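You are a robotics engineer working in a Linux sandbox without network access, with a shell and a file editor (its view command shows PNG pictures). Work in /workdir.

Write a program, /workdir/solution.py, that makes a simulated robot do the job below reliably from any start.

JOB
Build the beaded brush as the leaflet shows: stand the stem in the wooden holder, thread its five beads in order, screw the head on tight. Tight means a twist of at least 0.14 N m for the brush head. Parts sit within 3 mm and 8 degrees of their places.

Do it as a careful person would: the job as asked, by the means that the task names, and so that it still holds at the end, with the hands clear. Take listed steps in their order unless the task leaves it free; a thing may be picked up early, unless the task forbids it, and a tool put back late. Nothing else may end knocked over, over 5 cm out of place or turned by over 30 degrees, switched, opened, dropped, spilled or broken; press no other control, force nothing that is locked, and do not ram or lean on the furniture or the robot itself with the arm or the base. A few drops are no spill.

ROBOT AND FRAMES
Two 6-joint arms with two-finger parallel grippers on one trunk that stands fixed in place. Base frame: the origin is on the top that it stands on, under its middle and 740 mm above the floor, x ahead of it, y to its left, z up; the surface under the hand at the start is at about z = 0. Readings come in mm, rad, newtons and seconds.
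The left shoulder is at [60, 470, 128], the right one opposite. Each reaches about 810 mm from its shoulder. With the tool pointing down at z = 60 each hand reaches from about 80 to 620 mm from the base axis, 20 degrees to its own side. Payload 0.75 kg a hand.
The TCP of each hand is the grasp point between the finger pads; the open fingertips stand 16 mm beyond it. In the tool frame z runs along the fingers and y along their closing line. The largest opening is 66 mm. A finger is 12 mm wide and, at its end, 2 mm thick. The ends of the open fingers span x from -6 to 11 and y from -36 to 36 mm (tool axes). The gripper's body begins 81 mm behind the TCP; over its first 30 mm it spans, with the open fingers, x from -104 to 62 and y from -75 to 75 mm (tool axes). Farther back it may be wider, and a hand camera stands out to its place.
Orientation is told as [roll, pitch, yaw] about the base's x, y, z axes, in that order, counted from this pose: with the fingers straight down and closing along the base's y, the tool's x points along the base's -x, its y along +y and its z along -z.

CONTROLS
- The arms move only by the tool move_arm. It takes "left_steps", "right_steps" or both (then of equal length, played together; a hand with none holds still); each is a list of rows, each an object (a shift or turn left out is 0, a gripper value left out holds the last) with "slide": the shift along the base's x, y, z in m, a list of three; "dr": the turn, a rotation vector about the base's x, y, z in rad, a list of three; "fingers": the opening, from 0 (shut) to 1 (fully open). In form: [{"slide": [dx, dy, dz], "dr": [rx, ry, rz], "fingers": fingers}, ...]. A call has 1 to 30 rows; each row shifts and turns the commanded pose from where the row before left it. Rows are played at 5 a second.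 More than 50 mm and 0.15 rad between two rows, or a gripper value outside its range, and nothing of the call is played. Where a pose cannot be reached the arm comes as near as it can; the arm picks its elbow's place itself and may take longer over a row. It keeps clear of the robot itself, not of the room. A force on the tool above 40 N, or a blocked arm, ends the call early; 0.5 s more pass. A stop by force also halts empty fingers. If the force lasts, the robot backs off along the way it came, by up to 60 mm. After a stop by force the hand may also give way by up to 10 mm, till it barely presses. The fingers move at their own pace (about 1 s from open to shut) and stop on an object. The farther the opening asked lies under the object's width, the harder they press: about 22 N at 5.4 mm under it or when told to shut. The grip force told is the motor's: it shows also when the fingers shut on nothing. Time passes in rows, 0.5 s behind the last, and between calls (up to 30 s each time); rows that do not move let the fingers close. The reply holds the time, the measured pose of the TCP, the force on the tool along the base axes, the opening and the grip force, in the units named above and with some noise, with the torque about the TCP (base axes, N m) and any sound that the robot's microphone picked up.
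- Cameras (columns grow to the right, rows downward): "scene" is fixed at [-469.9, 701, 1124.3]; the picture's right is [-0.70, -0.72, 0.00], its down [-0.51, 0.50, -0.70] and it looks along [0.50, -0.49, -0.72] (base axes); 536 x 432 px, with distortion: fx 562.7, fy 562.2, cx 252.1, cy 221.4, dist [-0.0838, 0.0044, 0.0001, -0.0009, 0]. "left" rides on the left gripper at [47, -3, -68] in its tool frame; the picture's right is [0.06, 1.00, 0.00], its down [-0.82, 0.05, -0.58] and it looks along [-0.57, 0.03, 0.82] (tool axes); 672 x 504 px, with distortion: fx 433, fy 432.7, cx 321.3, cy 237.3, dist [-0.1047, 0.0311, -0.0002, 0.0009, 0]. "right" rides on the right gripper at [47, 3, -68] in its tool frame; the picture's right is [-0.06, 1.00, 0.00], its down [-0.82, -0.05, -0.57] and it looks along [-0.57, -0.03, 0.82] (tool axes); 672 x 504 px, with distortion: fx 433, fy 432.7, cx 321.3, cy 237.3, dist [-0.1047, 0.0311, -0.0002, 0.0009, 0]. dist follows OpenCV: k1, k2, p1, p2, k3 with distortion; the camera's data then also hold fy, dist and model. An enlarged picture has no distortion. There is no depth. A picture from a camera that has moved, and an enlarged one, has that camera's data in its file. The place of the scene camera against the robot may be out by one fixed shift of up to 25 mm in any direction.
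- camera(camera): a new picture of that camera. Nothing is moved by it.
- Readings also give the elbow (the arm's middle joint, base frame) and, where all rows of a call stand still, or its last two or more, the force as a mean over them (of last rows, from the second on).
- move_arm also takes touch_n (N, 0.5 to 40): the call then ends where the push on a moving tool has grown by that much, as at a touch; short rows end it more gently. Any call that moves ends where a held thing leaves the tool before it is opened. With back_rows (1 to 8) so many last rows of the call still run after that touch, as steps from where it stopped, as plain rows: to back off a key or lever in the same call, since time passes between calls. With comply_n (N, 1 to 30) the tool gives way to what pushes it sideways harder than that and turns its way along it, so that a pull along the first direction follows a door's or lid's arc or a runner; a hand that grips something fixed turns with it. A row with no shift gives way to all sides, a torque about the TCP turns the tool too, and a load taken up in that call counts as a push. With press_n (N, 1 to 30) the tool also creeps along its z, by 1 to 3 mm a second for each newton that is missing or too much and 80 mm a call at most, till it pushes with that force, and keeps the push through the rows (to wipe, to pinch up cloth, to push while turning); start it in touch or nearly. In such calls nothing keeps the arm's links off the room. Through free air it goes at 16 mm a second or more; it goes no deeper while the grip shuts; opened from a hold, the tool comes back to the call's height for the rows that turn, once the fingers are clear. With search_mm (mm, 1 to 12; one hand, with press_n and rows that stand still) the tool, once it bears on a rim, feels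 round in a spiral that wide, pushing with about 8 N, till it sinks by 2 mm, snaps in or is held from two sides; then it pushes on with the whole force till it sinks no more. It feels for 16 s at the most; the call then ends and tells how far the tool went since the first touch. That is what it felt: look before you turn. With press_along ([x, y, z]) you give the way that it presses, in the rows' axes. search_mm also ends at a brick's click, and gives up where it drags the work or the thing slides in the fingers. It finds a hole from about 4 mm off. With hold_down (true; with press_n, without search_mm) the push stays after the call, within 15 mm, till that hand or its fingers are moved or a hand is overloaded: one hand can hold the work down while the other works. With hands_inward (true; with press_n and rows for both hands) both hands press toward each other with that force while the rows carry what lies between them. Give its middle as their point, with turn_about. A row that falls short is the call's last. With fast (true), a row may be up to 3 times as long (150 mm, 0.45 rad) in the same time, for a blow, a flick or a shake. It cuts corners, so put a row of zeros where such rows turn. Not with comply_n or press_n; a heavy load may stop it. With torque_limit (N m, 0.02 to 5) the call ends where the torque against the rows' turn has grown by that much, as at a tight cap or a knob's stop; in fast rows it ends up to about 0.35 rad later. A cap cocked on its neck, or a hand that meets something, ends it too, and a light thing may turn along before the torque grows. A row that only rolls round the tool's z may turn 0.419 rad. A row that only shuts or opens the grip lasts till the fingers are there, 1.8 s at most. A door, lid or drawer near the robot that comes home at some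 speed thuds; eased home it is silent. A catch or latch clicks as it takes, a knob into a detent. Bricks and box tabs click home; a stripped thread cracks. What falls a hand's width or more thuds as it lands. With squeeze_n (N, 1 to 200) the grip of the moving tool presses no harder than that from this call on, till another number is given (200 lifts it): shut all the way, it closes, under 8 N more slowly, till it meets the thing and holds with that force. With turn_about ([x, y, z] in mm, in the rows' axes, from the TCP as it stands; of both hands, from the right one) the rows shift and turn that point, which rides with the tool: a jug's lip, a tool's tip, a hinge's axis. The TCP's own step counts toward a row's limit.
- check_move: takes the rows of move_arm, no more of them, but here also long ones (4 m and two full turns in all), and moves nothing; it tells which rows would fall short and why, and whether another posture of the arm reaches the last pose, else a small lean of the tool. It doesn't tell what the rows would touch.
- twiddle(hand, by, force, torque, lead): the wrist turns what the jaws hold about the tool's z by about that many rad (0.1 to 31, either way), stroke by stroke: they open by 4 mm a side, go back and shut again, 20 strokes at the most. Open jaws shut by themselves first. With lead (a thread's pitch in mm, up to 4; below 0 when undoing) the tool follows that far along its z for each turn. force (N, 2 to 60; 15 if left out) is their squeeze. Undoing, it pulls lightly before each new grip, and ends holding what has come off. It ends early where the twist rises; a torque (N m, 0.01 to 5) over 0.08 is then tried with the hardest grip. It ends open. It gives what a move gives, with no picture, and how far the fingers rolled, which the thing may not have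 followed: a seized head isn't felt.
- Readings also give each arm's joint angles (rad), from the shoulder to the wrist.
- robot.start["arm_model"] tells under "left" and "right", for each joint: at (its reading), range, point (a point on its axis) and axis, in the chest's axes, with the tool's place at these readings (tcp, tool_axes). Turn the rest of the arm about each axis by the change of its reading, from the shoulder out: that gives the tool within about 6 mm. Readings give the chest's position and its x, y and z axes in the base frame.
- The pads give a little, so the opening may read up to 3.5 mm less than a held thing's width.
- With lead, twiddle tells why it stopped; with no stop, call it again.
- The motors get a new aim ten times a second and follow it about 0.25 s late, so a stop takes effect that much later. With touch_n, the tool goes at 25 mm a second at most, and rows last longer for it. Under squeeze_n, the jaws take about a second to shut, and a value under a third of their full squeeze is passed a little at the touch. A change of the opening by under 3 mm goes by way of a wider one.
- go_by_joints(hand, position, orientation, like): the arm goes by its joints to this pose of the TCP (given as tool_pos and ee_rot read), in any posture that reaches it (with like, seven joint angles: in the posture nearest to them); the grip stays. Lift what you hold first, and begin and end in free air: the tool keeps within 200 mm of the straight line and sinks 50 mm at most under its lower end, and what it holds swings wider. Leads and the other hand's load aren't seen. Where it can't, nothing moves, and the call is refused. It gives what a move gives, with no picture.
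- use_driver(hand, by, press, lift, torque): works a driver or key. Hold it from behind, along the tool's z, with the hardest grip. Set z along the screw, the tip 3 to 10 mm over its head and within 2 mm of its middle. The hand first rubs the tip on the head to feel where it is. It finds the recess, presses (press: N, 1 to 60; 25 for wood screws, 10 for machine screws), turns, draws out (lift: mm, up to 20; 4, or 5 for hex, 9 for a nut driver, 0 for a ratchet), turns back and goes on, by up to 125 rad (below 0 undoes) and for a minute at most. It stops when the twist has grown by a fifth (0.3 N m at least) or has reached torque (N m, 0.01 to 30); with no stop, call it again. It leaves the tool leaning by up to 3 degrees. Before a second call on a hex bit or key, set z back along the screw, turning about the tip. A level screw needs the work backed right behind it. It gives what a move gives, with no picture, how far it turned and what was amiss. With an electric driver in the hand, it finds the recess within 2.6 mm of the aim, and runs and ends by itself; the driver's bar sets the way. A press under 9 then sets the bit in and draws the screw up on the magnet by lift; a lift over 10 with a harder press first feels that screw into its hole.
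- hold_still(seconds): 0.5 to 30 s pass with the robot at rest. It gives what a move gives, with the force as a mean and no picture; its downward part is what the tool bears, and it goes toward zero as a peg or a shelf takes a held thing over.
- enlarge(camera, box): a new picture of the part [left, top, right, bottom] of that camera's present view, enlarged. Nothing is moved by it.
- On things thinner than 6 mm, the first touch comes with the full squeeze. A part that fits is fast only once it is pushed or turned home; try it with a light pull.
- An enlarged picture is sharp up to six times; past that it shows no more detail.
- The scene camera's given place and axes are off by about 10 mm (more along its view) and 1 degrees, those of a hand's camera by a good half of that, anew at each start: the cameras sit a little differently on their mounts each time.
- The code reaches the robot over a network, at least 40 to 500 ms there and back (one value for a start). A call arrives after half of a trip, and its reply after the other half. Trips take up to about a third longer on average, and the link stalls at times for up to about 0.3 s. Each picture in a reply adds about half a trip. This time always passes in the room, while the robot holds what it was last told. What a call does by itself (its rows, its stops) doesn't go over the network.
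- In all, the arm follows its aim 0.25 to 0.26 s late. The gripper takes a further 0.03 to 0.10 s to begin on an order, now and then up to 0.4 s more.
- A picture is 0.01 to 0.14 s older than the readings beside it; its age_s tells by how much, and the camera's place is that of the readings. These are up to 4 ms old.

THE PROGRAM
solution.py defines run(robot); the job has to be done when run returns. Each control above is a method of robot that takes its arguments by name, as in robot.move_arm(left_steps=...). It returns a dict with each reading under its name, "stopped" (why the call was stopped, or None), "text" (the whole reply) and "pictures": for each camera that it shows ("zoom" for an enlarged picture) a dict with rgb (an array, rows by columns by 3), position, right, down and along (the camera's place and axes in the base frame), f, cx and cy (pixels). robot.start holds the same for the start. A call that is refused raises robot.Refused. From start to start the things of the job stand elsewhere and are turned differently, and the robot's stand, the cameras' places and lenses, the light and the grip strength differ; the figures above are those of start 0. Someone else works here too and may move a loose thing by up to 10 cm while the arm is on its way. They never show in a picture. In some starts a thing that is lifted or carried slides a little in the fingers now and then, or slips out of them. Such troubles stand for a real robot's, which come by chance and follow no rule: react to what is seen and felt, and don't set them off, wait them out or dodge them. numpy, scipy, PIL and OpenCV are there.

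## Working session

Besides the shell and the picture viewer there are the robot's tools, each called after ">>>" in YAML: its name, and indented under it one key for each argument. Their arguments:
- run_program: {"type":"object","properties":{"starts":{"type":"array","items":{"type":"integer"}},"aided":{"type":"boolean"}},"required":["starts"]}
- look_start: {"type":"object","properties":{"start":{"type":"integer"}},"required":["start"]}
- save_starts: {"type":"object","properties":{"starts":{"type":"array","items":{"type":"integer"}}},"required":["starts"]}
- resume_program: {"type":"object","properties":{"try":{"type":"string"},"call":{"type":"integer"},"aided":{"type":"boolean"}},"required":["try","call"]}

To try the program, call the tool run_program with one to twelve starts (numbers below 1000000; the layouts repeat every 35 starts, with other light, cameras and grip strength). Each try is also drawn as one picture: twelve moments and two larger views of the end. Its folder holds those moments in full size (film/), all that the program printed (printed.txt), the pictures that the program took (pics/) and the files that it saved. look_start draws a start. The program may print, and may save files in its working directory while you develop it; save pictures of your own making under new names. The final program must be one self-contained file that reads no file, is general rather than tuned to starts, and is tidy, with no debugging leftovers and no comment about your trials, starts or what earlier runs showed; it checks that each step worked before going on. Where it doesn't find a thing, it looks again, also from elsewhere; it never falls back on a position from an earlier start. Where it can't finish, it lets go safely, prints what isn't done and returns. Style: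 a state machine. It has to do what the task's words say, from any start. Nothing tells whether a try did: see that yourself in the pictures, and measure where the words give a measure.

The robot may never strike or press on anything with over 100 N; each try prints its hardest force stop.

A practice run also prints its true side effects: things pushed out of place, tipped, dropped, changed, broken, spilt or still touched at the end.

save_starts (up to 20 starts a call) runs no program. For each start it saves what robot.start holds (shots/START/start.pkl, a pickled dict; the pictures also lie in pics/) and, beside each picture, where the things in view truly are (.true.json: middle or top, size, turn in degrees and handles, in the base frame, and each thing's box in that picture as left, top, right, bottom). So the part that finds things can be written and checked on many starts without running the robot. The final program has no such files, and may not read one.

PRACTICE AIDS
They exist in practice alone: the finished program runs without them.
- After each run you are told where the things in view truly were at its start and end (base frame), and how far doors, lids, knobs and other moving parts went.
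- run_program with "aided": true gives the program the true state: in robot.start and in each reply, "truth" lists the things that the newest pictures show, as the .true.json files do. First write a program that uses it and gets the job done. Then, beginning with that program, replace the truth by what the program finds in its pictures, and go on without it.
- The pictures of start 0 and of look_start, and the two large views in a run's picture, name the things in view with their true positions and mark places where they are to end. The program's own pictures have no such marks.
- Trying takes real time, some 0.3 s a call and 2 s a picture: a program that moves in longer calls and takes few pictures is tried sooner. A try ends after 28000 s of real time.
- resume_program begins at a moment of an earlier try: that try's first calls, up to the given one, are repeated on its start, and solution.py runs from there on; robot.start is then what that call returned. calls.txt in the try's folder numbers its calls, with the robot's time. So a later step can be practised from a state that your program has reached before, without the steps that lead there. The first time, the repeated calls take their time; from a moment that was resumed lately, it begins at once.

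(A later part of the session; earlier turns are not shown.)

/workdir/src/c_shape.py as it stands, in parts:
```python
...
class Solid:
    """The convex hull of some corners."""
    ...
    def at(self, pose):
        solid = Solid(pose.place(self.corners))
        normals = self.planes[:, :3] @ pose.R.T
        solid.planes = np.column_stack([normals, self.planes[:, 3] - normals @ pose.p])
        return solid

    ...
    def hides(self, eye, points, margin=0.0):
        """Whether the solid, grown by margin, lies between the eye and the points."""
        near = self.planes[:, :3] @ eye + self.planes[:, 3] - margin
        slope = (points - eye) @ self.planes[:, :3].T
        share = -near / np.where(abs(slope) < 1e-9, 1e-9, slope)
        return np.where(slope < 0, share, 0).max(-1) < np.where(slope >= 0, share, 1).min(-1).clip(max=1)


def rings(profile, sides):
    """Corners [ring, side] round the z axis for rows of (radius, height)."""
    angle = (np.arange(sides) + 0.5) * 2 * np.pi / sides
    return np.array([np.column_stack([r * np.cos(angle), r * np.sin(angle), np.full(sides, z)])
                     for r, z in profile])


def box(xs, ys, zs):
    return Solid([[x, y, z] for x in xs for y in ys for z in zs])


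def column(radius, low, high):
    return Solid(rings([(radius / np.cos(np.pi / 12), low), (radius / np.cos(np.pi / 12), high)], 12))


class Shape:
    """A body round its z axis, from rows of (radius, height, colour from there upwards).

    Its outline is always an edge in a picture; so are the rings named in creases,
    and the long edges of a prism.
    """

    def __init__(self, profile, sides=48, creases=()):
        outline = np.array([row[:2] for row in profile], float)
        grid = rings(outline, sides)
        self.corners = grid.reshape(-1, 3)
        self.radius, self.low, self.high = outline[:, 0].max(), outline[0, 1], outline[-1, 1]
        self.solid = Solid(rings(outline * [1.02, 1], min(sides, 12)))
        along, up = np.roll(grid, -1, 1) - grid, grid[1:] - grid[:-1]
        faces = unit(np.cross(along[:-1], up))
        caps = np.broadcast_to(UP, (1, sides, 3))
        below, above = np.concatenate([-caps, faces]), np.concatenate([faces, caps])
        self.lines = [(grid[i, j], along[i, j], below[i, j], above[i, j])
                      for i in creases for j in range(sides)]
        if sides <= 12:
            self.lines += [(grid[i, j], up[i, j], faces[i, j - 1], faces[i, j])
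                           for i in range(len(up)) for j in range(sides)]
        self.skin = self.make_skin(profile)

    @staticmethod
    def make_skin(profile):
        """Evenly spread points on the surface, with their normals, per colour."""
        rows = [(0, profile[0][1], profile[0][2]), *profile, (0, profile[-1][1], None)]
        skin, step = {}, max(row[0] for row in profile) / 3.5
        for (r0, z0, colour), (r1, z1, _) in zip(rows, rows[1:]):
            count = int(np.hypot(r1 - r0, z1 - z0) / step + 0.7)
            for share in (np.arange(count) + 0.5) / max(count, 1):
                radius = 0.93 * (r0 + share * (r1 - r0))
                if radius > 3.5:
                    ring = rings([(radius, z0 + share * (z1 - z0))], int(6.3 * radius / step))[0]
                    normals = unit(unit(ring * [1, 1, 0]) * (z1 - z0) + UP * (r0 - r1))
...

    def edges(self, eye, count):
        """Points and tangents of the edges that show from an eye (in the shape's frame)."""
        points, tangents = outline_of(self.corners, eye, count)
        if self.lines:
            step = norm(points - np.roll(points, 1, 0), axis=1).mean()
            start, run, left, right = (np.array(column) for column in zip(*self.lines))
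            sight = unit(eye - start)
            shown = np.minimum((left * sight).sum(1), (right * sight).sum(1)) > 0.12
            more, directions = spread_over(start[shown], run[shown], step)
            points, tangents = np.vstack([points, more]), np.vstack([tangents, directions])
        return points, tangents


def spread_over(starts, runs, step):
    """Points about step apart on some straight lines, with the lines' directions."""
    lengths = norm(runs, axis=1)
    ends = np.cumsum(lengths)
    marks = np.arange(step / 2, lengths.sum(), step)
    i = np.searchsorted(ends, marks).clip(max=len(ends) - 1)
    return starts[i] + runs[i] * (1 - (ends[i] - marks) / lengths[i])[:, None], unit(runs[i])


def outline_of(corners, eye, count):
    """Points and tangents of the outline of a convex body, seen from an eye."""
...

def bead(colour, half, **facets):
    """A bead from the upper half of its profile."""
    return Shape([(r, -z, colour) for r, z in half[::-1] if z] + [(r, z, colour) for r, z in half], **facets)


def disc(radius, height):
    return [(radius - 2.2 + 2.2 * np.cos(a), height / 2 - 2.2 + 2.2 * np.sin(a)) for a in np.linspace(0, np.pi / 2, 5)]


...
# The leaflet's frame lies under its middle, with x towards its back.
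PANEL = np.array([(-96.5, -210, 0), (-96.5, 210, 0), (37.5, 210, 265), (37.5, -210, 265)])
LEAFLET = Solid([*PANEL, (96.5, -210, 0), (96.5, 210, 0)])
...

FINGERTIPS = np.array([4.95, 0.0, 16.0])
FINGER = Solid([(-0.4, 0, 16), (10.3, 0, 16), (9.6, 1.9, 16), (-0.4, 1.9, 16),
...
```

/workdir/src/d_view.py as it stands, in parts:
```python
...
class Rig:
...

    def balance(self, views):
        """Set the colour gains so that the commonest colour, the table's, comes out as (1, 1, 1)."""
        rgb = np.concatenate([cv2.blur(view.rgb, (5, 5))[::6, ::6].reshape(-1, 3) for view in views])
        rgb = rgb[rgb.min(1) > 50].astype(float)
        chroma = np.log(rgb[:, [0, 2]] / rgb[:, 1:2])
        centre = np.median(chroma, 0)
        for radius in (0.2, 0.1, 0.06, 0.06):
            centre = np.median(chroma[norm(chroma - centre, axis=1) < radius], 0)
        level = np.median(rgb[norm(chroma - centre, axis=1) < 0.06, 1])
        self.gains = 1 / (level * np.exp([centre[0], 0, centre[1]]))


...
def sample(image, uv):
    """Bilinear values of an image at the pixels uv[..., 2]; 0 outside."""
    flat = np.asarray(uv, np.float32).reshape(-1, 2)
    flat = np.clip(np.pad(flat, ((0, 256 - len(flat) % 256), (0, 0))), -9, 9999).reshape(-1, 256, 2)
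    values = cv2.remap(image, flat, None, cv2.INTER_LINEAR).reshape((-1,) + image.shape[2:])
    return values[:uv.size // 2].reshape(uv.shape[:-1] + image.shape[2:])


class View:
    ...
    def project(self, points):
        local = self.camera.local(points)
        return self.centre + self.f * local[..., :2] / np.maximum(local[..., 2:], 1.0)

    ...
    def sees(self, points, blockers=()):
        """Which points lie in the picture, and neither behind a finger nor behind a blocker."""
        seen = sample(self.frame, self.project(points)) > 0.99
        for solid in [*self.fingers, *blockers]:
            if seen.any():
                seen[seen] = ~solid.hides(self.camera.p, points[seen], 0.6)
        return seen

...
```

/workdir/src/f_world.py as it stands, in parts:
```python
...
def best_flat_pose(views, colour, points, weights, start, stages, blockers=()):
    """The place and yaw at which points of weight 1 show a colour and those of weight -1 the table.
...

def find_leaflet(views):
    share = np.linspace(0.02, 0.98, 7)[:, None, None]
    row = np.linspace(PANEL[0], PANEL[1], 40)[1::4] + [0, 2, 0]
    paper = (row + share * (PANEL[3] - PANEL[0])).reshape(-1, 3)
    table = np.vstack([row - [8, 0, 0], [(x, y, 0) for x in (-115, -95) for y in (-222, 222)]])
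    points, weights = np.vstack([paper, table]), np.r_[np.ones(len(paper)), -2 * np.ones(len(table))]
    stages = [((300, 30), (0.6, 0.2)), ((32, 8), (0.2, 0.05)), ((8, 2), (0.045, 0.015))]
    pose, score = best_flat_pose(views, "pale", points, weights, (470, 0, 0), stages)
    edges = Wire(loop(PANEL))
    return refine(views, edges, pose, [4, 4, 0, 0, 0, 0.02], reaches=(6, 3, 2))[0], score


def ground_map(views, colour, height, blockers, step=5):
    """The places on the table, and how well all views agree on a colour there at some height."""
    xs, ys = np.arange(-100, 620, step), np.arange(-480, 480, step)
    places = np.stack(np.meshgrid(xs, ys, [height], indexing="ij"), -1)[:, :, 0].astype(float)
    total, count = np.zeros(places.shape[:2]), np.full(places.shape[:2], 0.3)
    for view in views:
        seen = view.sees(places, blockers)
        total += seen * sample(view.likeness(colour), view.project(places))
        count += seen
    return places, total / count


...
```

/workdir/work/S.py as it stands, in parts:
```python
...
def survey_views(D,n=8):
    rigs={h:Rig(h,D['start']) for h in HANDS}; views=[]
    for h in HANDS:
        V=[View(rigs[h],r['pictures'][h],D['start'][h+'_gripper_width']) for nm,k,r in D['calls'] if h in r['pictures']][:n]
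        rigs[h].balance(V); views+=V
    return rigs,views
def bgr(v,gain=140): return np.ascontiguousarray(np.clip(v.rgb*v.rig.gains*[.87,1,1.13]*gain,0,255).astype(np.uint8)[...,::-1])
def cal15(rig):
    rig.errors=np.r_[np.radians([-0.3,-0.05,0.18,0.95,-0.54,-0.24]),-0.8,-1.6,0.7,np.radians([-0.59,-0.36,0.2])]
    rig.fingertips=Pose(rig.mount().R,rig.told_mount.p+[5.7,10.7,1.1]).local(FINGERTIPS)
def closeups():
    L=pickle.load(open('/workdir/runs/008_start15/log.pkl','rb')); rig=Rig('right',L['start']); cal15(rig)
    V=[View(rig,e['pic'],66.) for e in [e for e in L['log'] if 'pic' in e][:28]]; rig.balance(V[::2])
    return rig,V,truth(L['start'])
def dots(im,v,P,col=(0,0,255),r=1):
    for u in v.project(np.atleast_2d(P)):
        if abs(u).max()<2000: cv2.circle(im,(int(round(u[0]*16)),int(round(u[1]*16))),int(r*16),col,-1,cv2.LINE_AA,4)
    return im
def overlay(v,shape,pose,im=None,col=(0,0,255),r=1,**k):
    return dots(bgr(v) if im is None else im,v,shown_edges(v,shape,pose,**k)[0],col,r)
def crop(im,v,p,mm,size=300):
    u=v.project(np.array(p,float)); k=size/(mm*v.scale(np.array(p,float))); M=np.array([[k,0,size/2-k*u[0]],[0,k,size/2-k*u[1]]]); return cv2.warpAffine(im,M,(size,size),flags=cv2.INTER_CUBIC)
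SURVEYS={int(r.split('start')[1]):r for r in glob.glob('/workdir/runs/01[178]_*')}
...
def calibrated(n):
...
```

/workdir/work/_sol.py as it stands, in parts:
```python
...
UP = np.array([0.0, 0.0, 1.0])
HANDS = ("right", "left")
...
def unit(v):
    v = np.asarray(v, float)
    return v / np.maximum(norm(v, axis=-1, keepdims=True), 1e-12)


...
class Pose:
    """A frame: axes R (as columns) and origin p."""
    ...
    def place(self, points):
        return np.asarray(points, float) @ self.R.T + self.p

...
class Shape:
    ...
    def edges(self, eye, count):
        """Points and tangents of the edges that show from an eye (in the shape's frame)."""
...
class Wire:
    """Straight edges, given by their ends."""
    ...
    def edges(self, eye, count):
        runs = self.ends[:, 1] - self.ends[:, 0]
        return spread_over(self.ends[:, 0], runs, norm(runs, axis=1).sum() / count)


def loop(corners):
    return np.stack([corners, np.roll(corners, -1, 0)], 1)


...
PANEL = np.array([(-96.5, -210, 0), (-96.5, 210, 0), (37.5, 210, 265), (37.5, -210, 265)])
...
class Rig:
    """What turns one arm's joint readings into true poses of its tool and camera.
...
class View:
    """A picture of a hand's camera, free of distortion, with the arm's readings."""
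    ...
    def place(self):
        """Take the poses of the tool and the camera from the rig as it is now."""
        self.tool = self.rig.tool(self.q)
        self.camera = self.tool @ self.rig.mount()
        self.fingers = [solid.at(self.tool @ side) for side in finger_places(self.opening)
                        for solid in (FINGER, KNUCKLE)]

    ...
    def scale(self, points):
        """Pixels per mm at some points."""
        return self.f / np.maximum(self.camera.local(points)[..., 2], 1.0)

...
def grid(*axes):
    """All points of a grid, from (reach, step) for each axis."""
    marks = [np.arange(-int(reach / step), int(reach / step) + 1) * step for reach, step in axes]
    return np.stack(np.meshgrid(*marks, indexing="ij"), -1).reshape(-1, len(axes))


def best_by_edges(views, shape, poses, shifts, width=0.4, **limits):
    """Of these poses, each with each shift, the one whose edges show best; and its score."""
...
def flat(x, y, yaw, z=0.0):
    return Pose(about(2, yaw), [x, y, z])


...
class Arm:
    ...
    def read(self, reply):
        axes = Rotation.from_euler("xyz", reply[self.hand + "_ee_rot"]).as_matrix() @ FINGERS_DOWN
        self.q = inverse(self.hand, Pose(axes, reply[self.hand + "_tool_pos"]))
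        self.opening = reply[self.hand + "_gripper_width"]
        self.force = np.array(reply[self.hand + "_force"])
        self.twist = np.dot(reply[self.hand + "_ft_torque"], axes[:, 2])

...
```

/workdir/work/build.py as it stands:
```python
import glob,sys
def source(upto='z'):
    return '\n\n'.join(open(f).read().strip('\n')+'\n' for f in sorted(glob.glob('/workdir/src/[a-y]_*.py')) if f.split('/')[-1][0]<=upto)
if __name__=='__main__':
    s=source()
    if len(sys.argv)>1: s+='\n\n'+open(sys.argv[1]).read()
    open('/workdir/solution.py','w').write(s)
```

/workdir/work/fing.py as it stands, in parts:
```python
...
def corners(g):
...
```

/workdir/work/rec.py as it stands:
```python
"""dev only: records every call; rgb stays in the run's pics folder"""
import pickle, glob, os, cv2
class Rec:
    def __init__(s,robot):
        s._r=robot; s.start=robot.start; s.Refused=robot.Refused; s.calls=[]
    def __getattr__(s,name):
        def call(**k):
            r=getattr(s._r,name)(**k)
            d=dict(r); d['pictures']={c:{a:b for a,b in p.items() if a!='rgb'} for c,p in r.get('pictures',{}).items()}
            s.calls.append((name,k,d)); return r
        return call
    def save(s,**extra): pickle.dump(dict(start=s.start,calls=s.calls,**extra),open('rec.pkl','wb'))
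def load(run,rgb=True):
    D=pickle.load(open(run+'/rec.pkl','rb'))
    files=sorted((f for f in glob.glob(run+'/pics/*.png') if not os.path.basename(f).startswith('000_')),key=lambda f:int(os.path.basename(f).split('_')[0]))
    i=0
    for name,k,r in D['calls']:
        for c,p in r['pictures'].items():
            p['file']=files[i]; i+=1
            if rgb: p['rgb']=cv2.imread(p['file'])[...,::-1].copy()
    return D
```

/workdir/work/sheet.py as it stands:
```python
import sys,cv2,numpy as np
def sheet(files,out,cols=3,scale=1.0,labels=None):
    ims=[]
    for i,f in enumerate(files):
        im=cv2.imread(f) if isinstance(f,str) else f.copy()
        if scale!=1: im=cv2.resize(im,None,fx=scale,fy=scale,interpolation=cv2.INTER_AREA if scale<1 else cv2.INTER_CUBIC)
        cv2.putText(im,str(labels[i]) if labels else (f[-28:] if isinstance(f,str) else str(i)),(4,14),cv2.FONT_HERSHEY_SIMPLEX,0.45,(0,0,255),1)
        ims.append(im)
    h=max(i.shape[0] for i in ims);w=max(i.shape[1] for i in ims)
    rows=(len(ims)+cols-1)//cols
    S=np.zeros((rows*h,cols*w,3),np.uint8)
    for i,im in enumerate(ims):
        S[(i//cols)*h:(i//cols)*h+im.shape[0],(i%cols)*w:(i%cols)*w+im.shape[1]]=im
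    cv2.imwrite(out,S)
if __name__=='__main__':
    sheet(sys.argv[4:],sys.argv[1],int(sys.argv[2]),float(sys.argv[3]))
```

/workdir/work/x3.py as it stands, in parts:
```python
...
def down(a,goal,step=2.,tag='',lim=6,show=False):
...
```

View /workdir/work/s0.png

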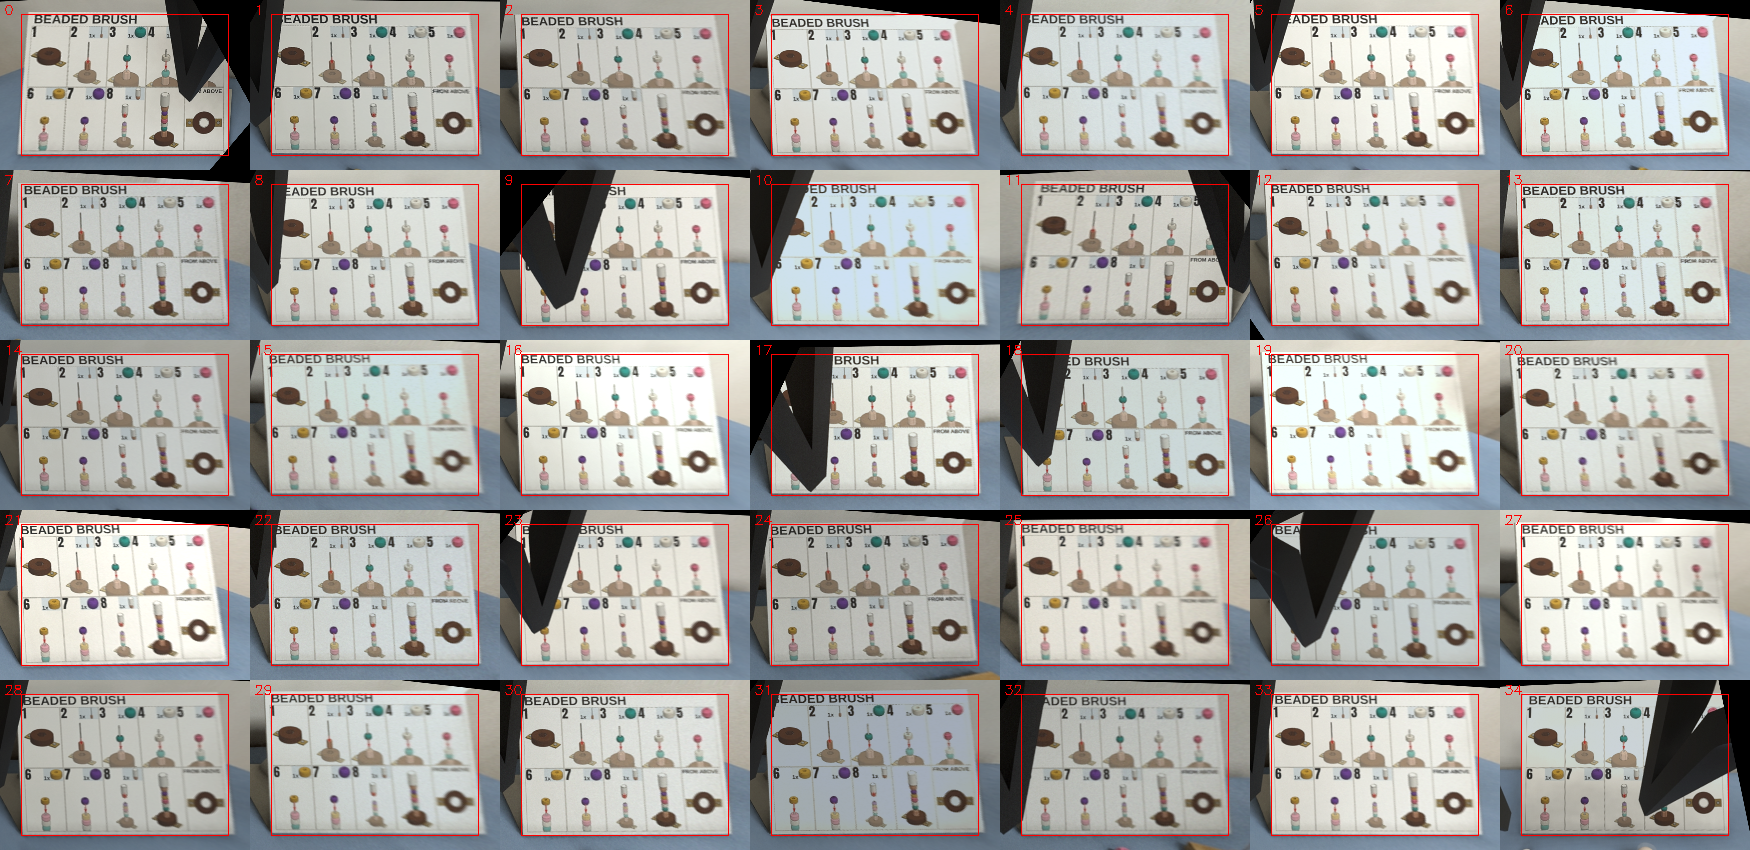

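```bash
cd /workdir/work; python3 - <<'EOF'
import re
p='/workdir/src/d_view.py'; s=open(p).read()
a=s.index('    def balance(self, views):'); b=s.index('        chroma = np.log(rgb')
s=s[:a]+'''    def balance(self, views):
        """Set the colour gains so that the table's colour comes out as (1, 1, 1)."""
        table = np.array([150, 0, 0]) + grid((150, 6), (400, 6), (0, 1))
        rgb = np.concatenate([sample(cv2.blur(view.rgb, (5, 5)), view.project(table[view.sees(table)]))
                              for view in views])
        rgb = rgb[rgb.min(1) > 40].astype(float)
'''+s[b:]
open(p,'w').write(s)
EOF
rm cache/*; cat > t14.py <<'EOF'
from S import *
res=[]
for n in range(0,35,3):
    rigs,views,T,off,P=calibrated(n)
    t=T['leaflet']; L=flat(*(np.array(t['centre'])+off)[:2],np.radians(t['yaw']+90))
    best=[]
    for xb in np.arange(-106,-86,2.):
      for xt in np.arange(-10,46,2.):
        for zt in (265,):
          c=np.array([(xb,-210,0),(xb,210,0),(xt,210,zt),(xt,-210,zt)])
          best.append((best_by_edges(views,Wire(loop(c)),[L],np.zeros((1,3)),width=2)[1],xb,xt,zt))
    print(n,np.array(max(best)),[r.gains*150 for r in rigs.values()])
EOF
time python3 t14.py
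```

```text
0 [  0.45 -94.    30.   265.  ] [array([1.14, 1.02, 0.93]), array([0.97, 0.9 , 0.85])]
3 [  0.45 -96.    26.   265.  ] [array([1.03, 0.96, 0.91]), array([1.1 , 1.  , 0.93])]
6 [  0.46 -94.    42.   265.  ] [array([1.12, 1.03, 0.95]), array([1.01, 0.94, 0.89])]
9 [  0.46 -94.    44.   265.  ] [array([1.03, 0.94, 0.85]), array([1.12, 1.01, 0.92])]
12 [  0.43 -94.    34.   265.  ] [array([1.18, 1.07, 1.  ]), array([1.01, 0.91, 0.86])]
15 [  0.46 -92.    30.   265.  ] [array([0.91, 0.87, 0.81]), array([0.91, 0.86, 0.81])]
18 [  0.44 -98.    38.   265.  ] [array([0.99, 0.9 , 0.82]), array([0.93, 0.86, 0.78])]
21 [  0.43 -94.    44.   265.  ] [array([1.14, 1.01, 0.93]), array([1.29, 1.09, 0.97])]
24 [  0.42 -92.    40.   265.  ] [array([1.05, 0.91, 0.84]), array([0.88, 0.78, 0.72])]
27 [  0.53 -94.    44.   265.  ] [array([1.22, 1.09, 1.01]), array([1.17, 1.04, 0.96])]
30 [  0.54 -96.    44.   265.  ] [array([1.08, 0.96, 0.85]), array([1.01, 0.94, 0.85])]
33 [  0.49 -94.    44.   265.  ] [array([1.01, 0.9 , 0.81]), array([1.49, 1.29, 1.16])]
real	0m24.904s
user	0m25.445s
sys	0m0.873s
```

```bash
cd /workdir/work; cat > t14.py <<'EOF'
from S import *
ims=[]
for n in (3,9,21):
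    rigs,views,T,off,P=calibrated(n)
    t=T['leaflet']; L=flat(*(np.array(t['centre'])+off)[:2],np.radians(t['yaw']+90))
    c=L.place(PANEL); g=Wire(loop(c)).edges(None,200)[0]
    for v in sorted(views,key=lambda v:-v.sees(g).sum())[:3]:
        ims.append(dots(bgr(v),v,g))
sheet(ims,'s0.png',3,.8)
EOF
time python3 t14.py
```

```text
real	0m1.531s
user	0m1.828s
sys	0m0.112s
```

View /workdir/work/s0.png

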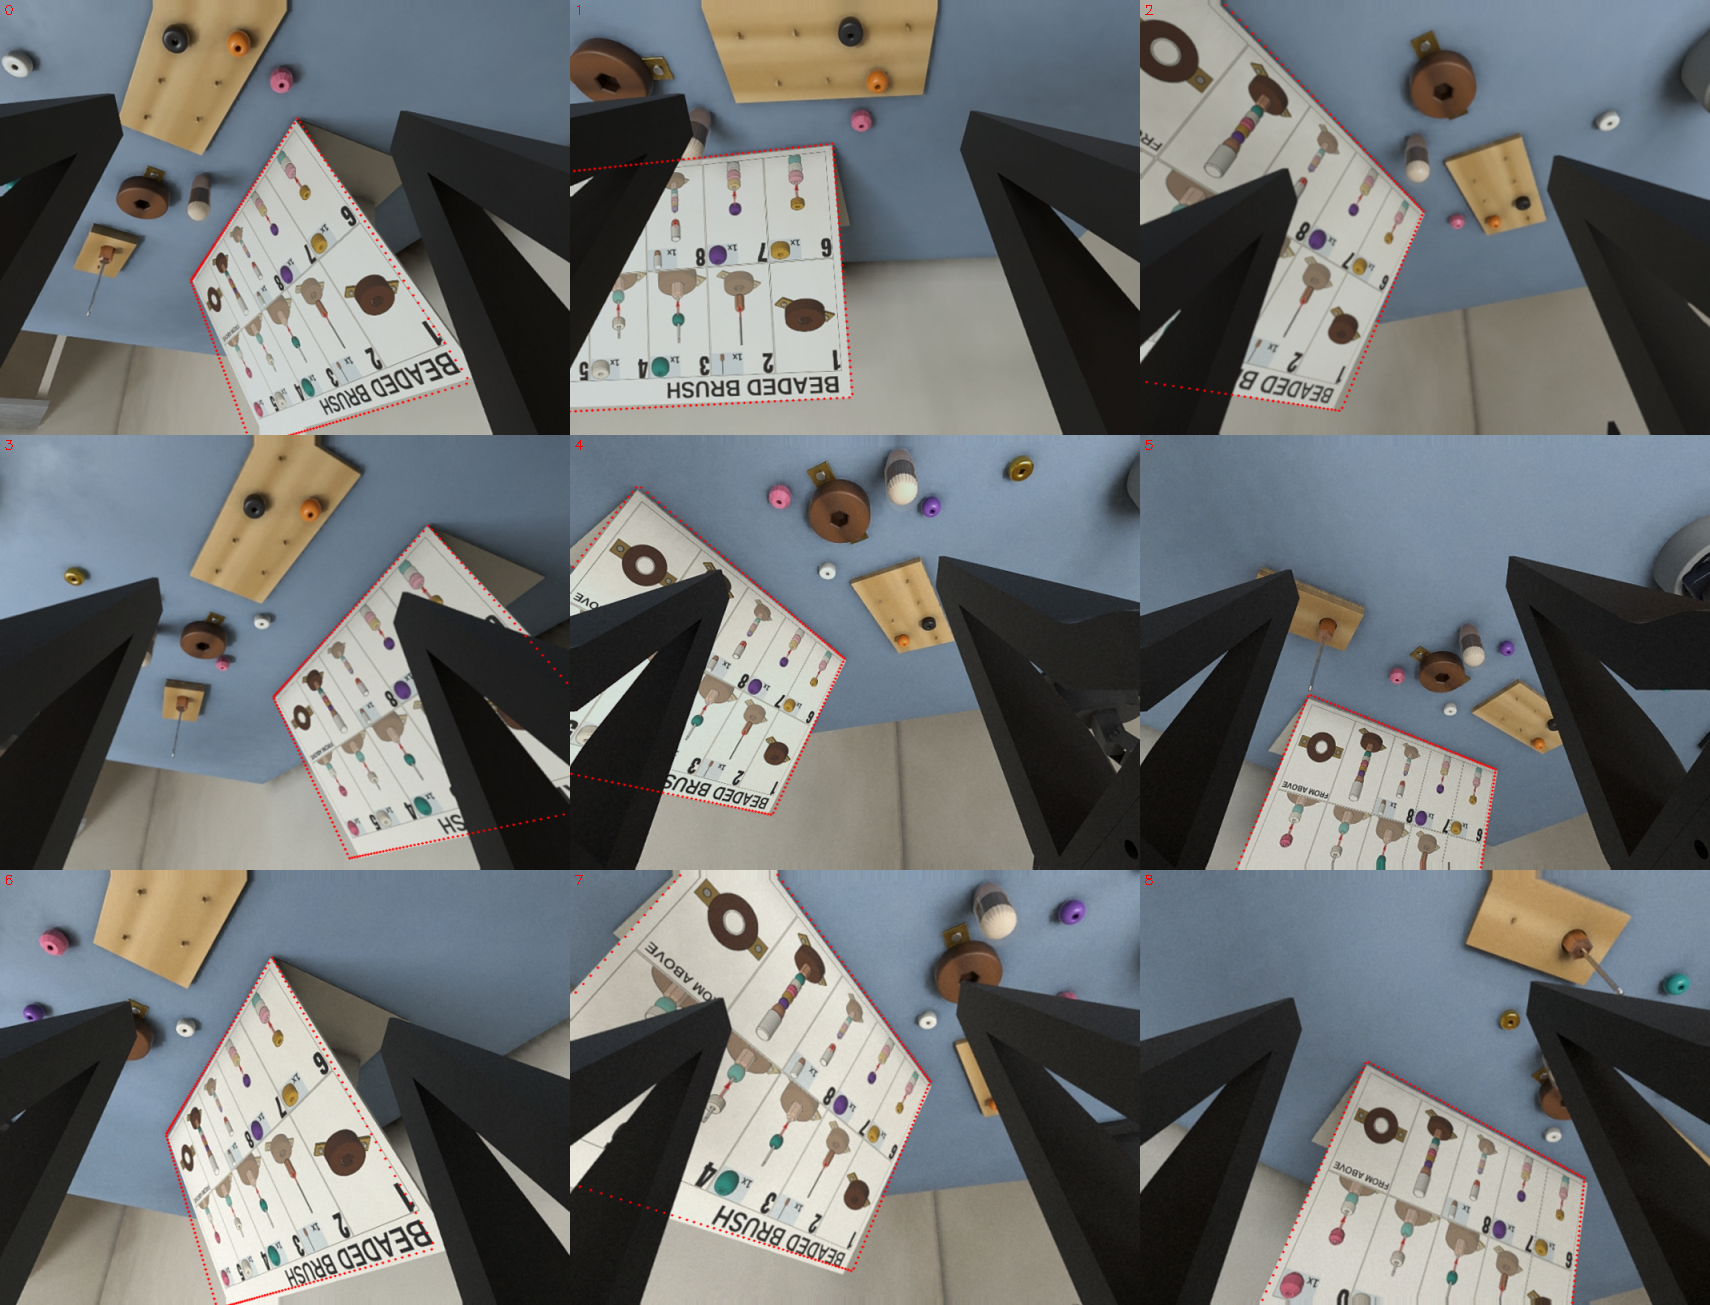

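```bash
cd /workdir/work; python3 - <<'EOF'
p='/workdir/src/c_shape.py'; s=open(p).read()
s=s.replace("PANEL = np.array([(-96.5, -210, 0), (-96.5, 210, 0), (37.5, 210, 265), (37.5, -210, 265)])","PANEL = np.array([(-95, -210, 0), (-95, 210, 0), (29, 210, 265), (29, -210, 265)])")
open(p,'w').write(s)
p='/workdir/src/f_world.py'; s=open(p).read()
a=s.index('def find_leaflet'); b=s.index('def ground_map')
s=s[:a]+'''def find_leaflet(views):
    row = np.linspace(PANEL[0] + [0, 4, 0], PANEL[1] - [0, 4, 0], 9)
    rise = np.array([0.02, 0.08, 0.16, 0.3, 0.5, 0.75])[:, None, None] * (PANEL[3] - PANEL[0])
    paper = (row + rise).reshape(-1, 3)
    table = np.vstack([row - [7, 0, 0], (PANEL[:2] * [1, 1.025, 1] + rise[:3]).reshape(-1, 3)])
    points, weights = np.vstack([paper, table]), np.r_[np.ones(len(paper)), -1.5 * np.ones(len(table))]
    stages = [((300, 30), (0.6, 0.2)), ((48, 8), (0.2, 0.05)), ((10, 2), (0.045, 0.015))]
    pose, score = best_flat_pose(views, "pale", points, weights, (470, 0, 0), stages)
    return pose if score > 0.5 else None


'''+s[b:]
open(p,'w').write(s)
EOF
cat > t14.py <<'EOF'
from S import *
yaw=lambda p:np.degrees(np.arctan2(p.R[1,0],p.R[0,0]))
for n in range(35):
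    rigs,views,T,off,P=calibrated(n)
    L=find_leaflet(views)
    print(n,None if L is None else ((L.p-off-T['leaflet']['centre'])[:2].round(),round(yaw(L)-90-T['leaflet']['yaw'],1)),end=' ')
EOF
time python3 t14.py | sed 's/array//g;s/np.float64//g'
```

```text
0 (([-1.,  1.]), (0.7)) 1 (([ 1., -1.]), (0.0)) 2 (([-3.,  1.]), (-0.3)) 3 (([-2.,  3.]), (0.7)) 4 (([1., 1.]), (-0.1)) 5 (([-2., -1.]), (-0.1)) 6 (([0., 3.]), (1.0)) 7 (([1., 2.]), (-0.3)) 8 (([0., 2.]), (0.4)) 9 (([-1.,  1.]), (0.6)) 10 (([-0., -3.]), (-0.4)) 11 (([ 2., -1.]), (1.1)) 12 (([ 0., -1.]), (-0.1)) 13 (([-0.,  0.]), (0.4)) 14 (([-3.,  2.]), (-0.9)) 15 (([1., 2.]), (-0.1)) 16 (([1., 3.]), (-0.3)) 17 (([-2., -2.]), (-0.5)) 18 (([-3., -2.]), (-0.7)) 19 (([3., 3.]), (0.3)) 20 (([-2.,  2.]), (-0.5)) 21 (([-0.,  4.]), (0.7)) 22 (([1., 4.]), (0.1)) 23 (([-1.,  2.]), (-0.1)) 24 (([3., 4.]), (0.5)) 25 (([-1., -0.]), (-0.3)) 26 (([-0., -2.]), (-0.6)) 27 (([-1.,  1.]), (-0.6)) 28 (([-0., -2.]), (0.0)) 29 (([-1., -3.]), (-0.7)) 30 (([-2.,  0.]), (0.1)) 31 (([2., 0.]), (0.7)) 32 (([-1.,  0.]), (-0.1)) 33 (([-1., -1.]), (-0.6)) 34 (([0., 1.]), (0.0)) 
real	0m37.383s
user	0m39.184s
sys	0m2.277s
```

```bash
cd /workdir/work; cat > t15.py <<'EOF'
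from S import *
D=load('../runs/012_start15'); rig=Rig('right',D['start']); cal15(rig)
V=[View(rig,p,r['right_gripper_width'] if 'right_gripper_width' in r else 40) for n,k,r in D['calls'] for c,p in r['pictures'].items()]
print(len(V)); rig.gains=np.array([1.05,.97,.9])/150
sheet([v.rgb[...,::-1] for v in V[:24]],'s0.png',6,.42)
EOF
python3 t15.py
```

```text
23
```

View /workdir/work/s0.png

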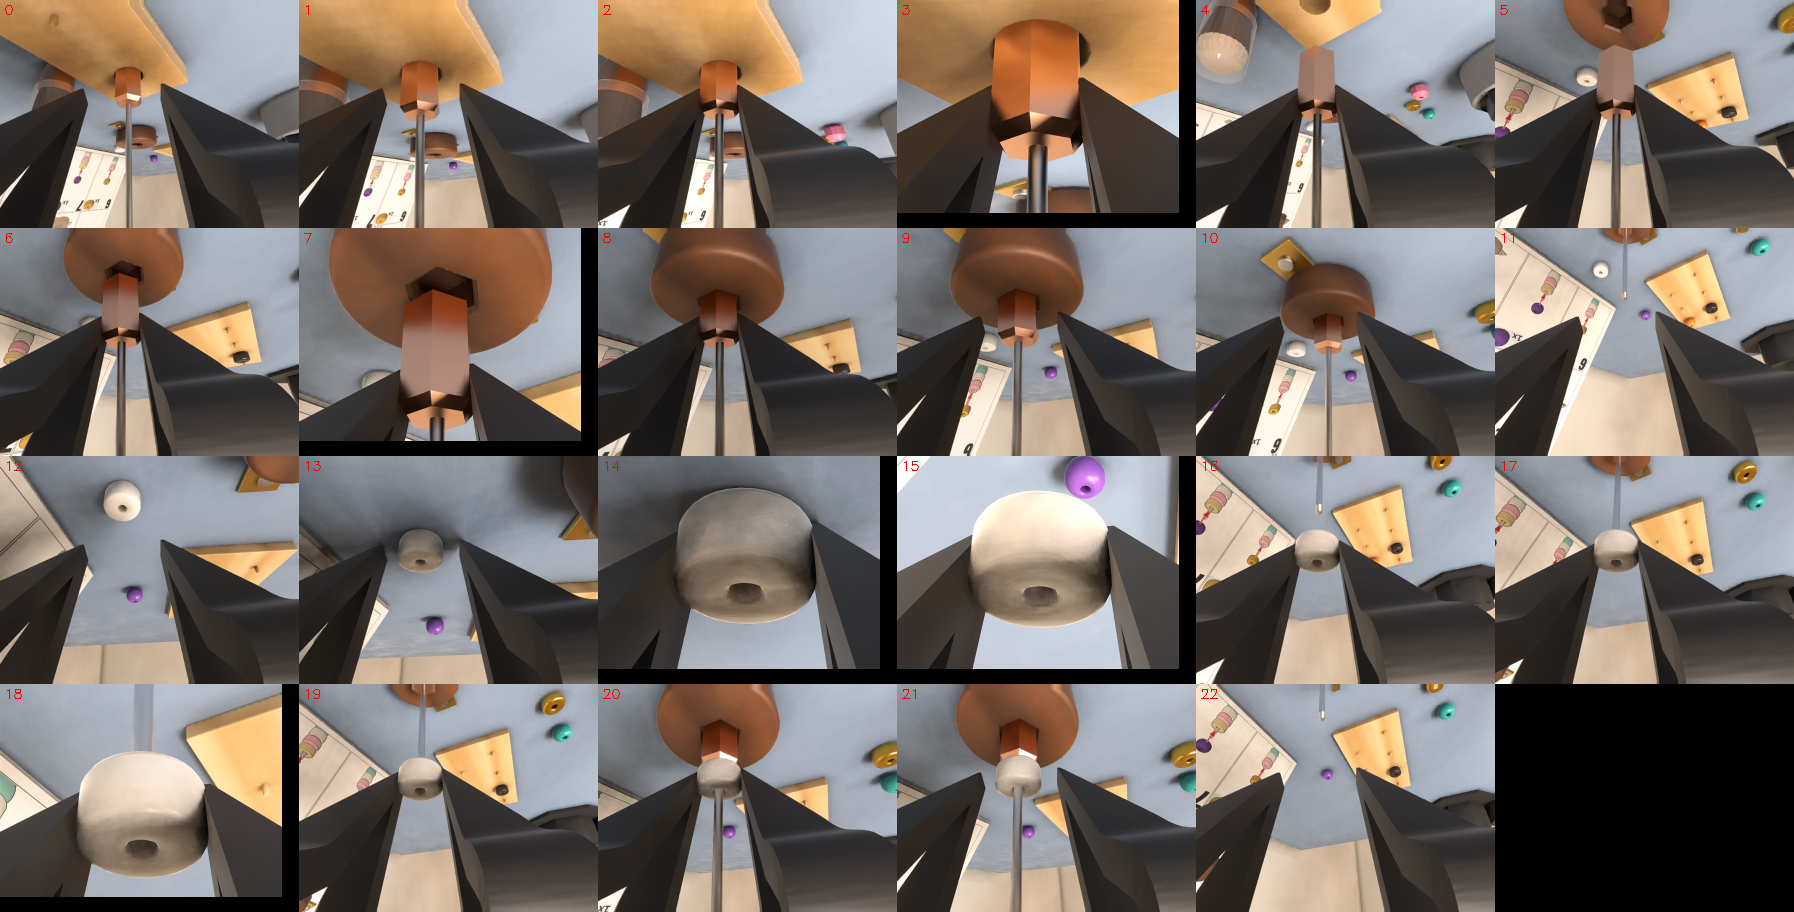

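```bash
cd /workdir/work; cat >> t15.py <<'EOF'
ims=[]
for i in (11,16,22):
    v=V[i]; im=v.rgb[...,::-1].copy(); ims.append(crop(im,v,[230,-50,128],40,280)); 
    ims.append(crop(dots(im,v,[[230,-50,134],[230,-50,128],[230,-50,120]],r=.8),v,[230,-50,128],40,280))
rig,C,T=closeups()
c=np.array(T['brush stem']['centre'])
k=0
for v in C:
    p=np.r_[c[:2],124]
    if v.sees(p[None])[0] and k<6: ims.append(crop(v.rgb[...,::-1].copy(),v,p,40,280)); k+=1
for n in('teal','pink','gold','purple','white'):
    p=np.array(T[n+' bead']['centre'],float); vs=sorted([v for v in C if v.sees(p[None])[0]],key=lambda v:-v.scale(p))
    for v in vs[:1]+vs[2:3]: ims.append(crop(v.rgb[...,::-1].copy(),v,p,36,280))
sheet(ims,'s0.png',6)
EOF
python3 t15.py
```

```text
23
```

View /workdir/work/s0.png

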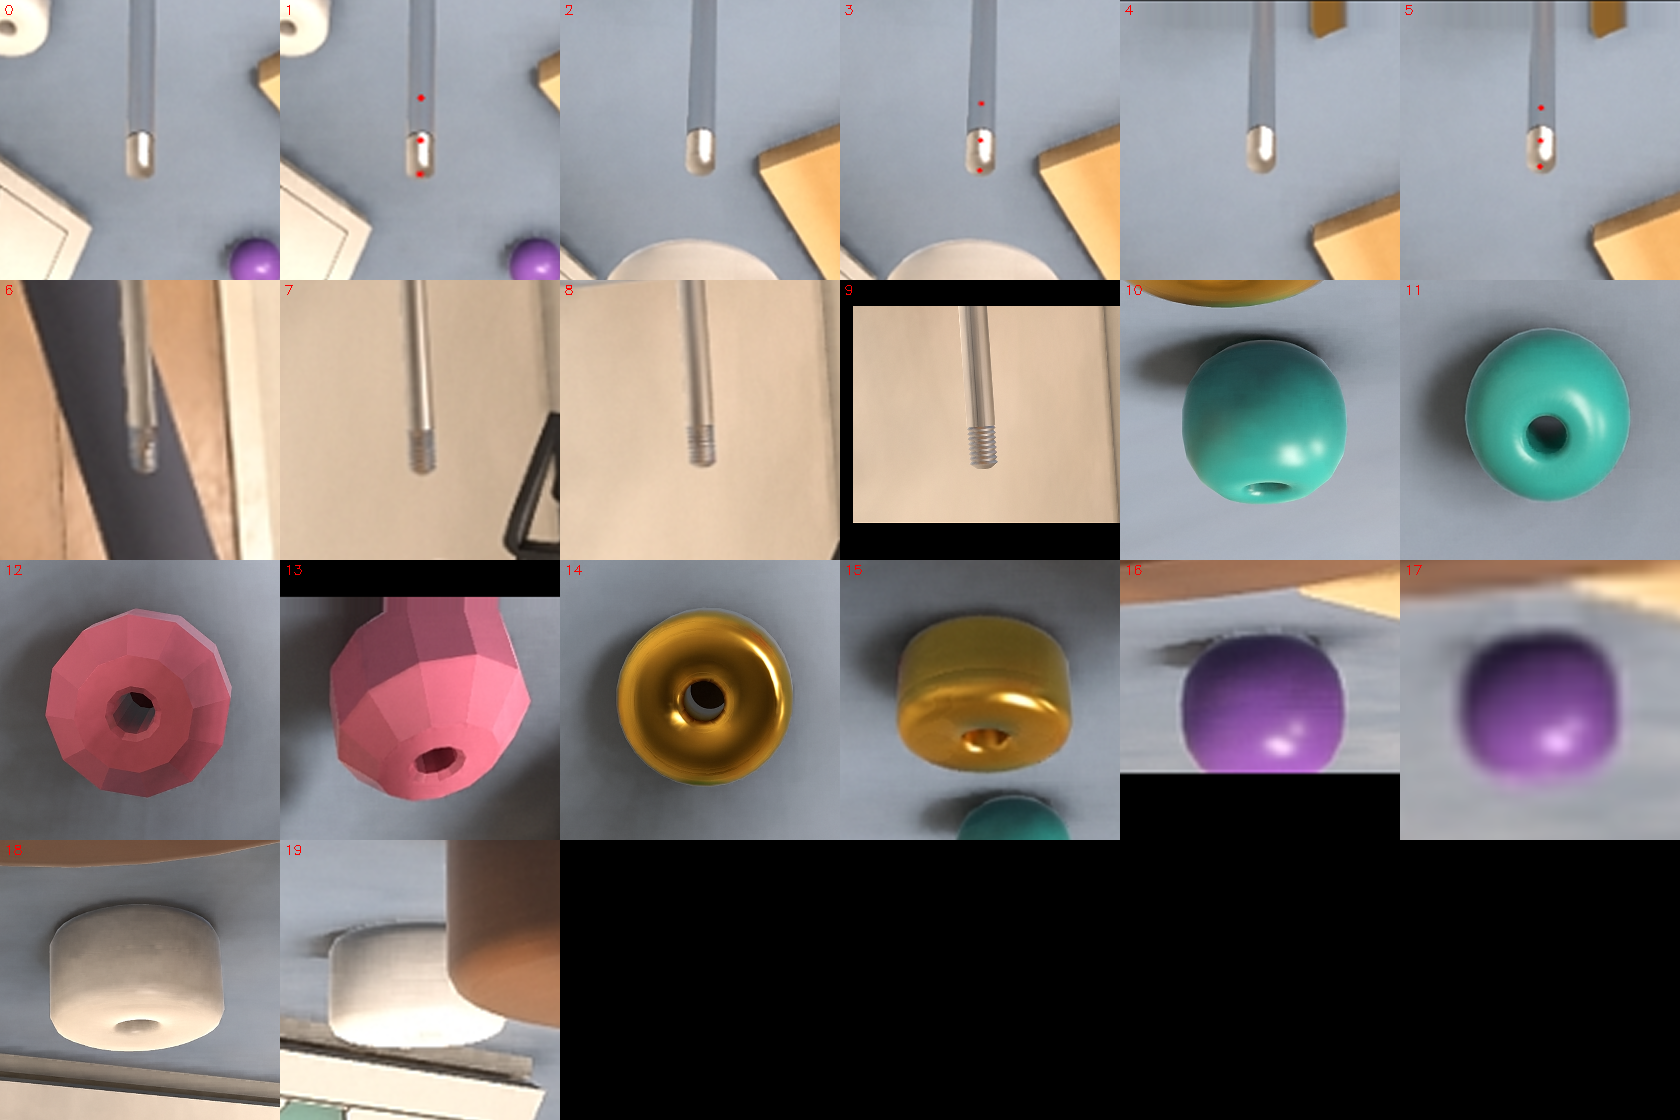

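```bash
cd /workdir; python3 - <<'EOF'
p='/workdir/src/c_shape.py'; s=open(p).read()
a=s.index('class Shape:'); b=s.index('    @staticmethod\n    def make_skin')
s=s[:a]+'''class Shape:
    """A body round its z axis, from rows of (radius, height, colour from there upwards).

    Its outline is always an edge in a picture; so are the rings named in creases, the long edges
    of a prism, the mouths of a bore and the edges of a fitting. It looks alike after a turn by period.
    """

    def __init__(self, profile, sides=48, creases=(), bore=0.0, fitting=None, period=0.0):
        outline = np.array([row[:2] for row in profile], float)
        grid = rings(outline, sides)
        self.corners, self.bore, self.fitting, self.period = grid.reshape(-1, 3), bore, fitting, period
        self.radius, self.low, self.high = outline[:, 0].max(), outline[0, 1], outline[-1, 1]
        self.solid = Solid(rings(outline * [1.02, 1], min(sides, 12)))
        along, up = np.roll(grid, -1, 1) - grid, grid[1:] - grid[:-1]
        faces = unit(np.cross(along[:-1], up))
        caps = np.broadcast_to(UP, (1, sides, 3))
        below, above = np.concatenate([-caps, faces]), np.concatenate([faces, caps])
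        lines = [(grid[i, j], along[i, j], below[i, j], above[i, j]) for i in creases for j in range(sides)]
        if sides <= 12:
            lines += [(grid[i, j], up[i, j], faces[i, j - 1], faces[i, j])
                      for i in range(len(up)) for j in range(sides)]
        if bore:
            lines += [(start, end - start, side * UP, side * UP) for side in (1, -1)
                      for start, end in loop(rings([(bore, side * (self.high - 0.4))], 16)[0])]
        self.lines = np.array(lines).reshape(-1, 4, 3).transpose(1, 0, 2)
        self.skin = self.make_skin(profile)

'''+s[b:]
a=s.index('    def edges(self, eye, count):\n        """Points and tangents of the edges that show'); b=s.index('def spread_over')
s=s[:a]+'''    def edges(self, eye, count):
        """Points and tangents of the edges that show from an eye (in the shape's frame)."""
        found = [outline_of(self.corners, eye, count)]
        step = norm(np.diff(found[0][0], axis=0), axis=1).mean()
        start, run, left, right = self.lines
        sight = unit(eye - start)
        shown = np.minimum((left * sight).sum(1), (right * sight).sum(1)) > 0.15
        if shown.any():
            found.append(spread_over(start[shown], run[shown], step))
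        if self.fitting:
            points, tangents = self.fitting.edges(eye, count)
            shown = ~self.solid.hides(eye, points, -0.5)
            found.append((points[shown], tangents[shown]))
        return tuple(np.vstack(each) for each in zip(*found))

    def lowest(self, pose):
        return pose.place(self.corners)[:, 2].min()


'''+s[b:]
a=s.index('def bead(colour'); b=s.index('def disc(')
s=s[:a]+'''def bead(colour, half, **facets):
    """A bead from the upper half of its profile."""
    rows = [(r, -z, colour) for r, z in half[::-1] if z] + [(r, z, colour) for r, z in half]
    return Shape(rows, bore=2.65, **facets)


'''+s[b:]
a=s.index('BALL = '); b=s.index('FINGERTIPS = ')
s=s[:a]+'''def rectangle(xs, ys, z):
    return box(xs, ys, [z]).corners[[0, 1, 3, 2]]


# The stem's frame lies in the middle of its hexagonal foot; the tip's at the rod's end.
STEM_TIP = 106.0
ROD = Shape([(2, 18, "steel"), (2, STEM_TIP, "steel")], 16)
TIP = Shape([(2, -20, "steel"), (2, -6.2, "steel"), (2, -1, "steel"), (1, 0, "steel")], 24, creases=(1,))

# The holder's socket, and the brass plate by which it is screwed down.
SOCKET_DEPTH = 14.0
SOCKET_AND_PLATE = Wire(np.vstack([loop(rings([(12.45, 12)], 6)[0]), loop(rectangle((-53, 53), (-12, 12), -10))]))

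BALL = [(10.5, 0), (10.42, 1.9), (10.17, 3.4), (9.76, 4.7), (9.2, 5.9), (8.48, 6.9), (7.61, 7.8), (6.61, 8.57),
        (5.8, 9)]
SHAPES = {
    "teal bead": bead("teal", BALL),
    "white bead": bead("pale", disc(11, 13)),
    "pink bead": bead("pink", [(11.5, 4.8), (7.15, 10)], sides=12, creases=(1, 2), period=np.pi / 6),
    "gold bead": bead("gold", disc(11, 12)),
    "purple bead": bead("purple", BALL),
    "orange bead": bead("orange", BALL),
    "black bead": bead("dark", disc(11, 13)),
    "stem": Shape([(10.4, -18, "brown"), (10.4, 15, "brown"), (7.6, 18, "brown")], 6, creases=(1, 2),
                  fitting=ROD, period=np.pi / 3),
    "head": Shape([(10, -34.5, "brown"), (13, -23.5, "brown"), (13, -6.5, "dark"), (13.5, 17.5, "pale"),
                   (12.8, 25, "pale"), (9.3, 30.5, "pale"), (4, 33, "pale")], creases=(2, 3)),
    "holder": Shape([(34, -12, "brown"), (34, 9, "brown"), (33.1, 11.1, "brown"), (31, 12, "brown")],
                    fitting=SOCKET_AND_PLATE, period=np.pi),
    "trunk": Shape([(45, -20, "dark"), (45, 20, "dark")]),
}

# The leaflet's frame lies under its middle, with x towards its back.
PANEL = np.array([(-95, -210, 0), (-95, 210, 0), (29, 210, 265), (29, -210, 265)])

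# Half the length, half the width and the height of the two boards.
BOARDS = {"flat board": (100, 50, 10), "stem board": (65, 35, 18)}

# What each thing fills, in its own frame.
BODIES = {name: [shape.solid] for name, shape in SHAPES.items()}
BODIES.update({name: [box((-x, x), (-y, y), (0, z))] for name, (x, y, z) in BOARDS.items()})
BODIES["leaflet"] = [Solid([*PANEL, (97, -210, 0), (97, 210, 0)])]
BODIES["stem"] += [column(4, 18, STEM_TIP)]
BODIES["holder"] += [box((-53, 53), (-12, 12), (-12, -10)), box((-48, 48), (-5, 5), (-12, -6))]
BODIES["trunk"] += [Solid(rings([(24, 20), (30, 500)], 8) + [[[0, 0, 0]], [[-100, 0, 0]]])]
BODIES["flat board"] += [column(3, 10, 17).at(Pose(np.eye(3), [x, 25 if x % 50 else -25, 0]))
                         for x in range(-75, 76, 25)]
BODIES["arm"] = [column(100, 0, 25), column(65, 0, 170)]

'''+s[b:]
open(p,'w').write(s)
EOF
cd work; cat > t16.py <<'EOF'
from S import *
ims=[]
for n in (19,27,29):
    D=load(SURVEYS[n]); c,off,P=pickle.load(open('cache/cal%d.pkl'%n,'rb')); rigs,views=survey_views(D)
    for h in HANDS: rigs[h].errors,rigs[h].fingertips=c[h]
    for v in views: v.place()
    tp=Pose(np.eye(3),off+[0,0,20]); g=SHAPES['trunk'].corners+tp.p
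    pole=np.array([tp.place(BODIES['trunk'][1].corners[i]*(1-s)+s*BODIES['trunk'][1].corners[i+8]) for i in range(8) for s in np.linspace(0,1,30)])
    for v in sorted(views,key=lambda v:-v.sees(g).sum()-v.sees(pole).sum())[:4]:
        im=overlay(v,SHAPES['trunk'],tp); ims.append(dots(im,v,pole,(0,255,0)))
sheet(ims,'s0.png',4,.6)
EOF
python3 t16.py
```

```text
(no output)
```

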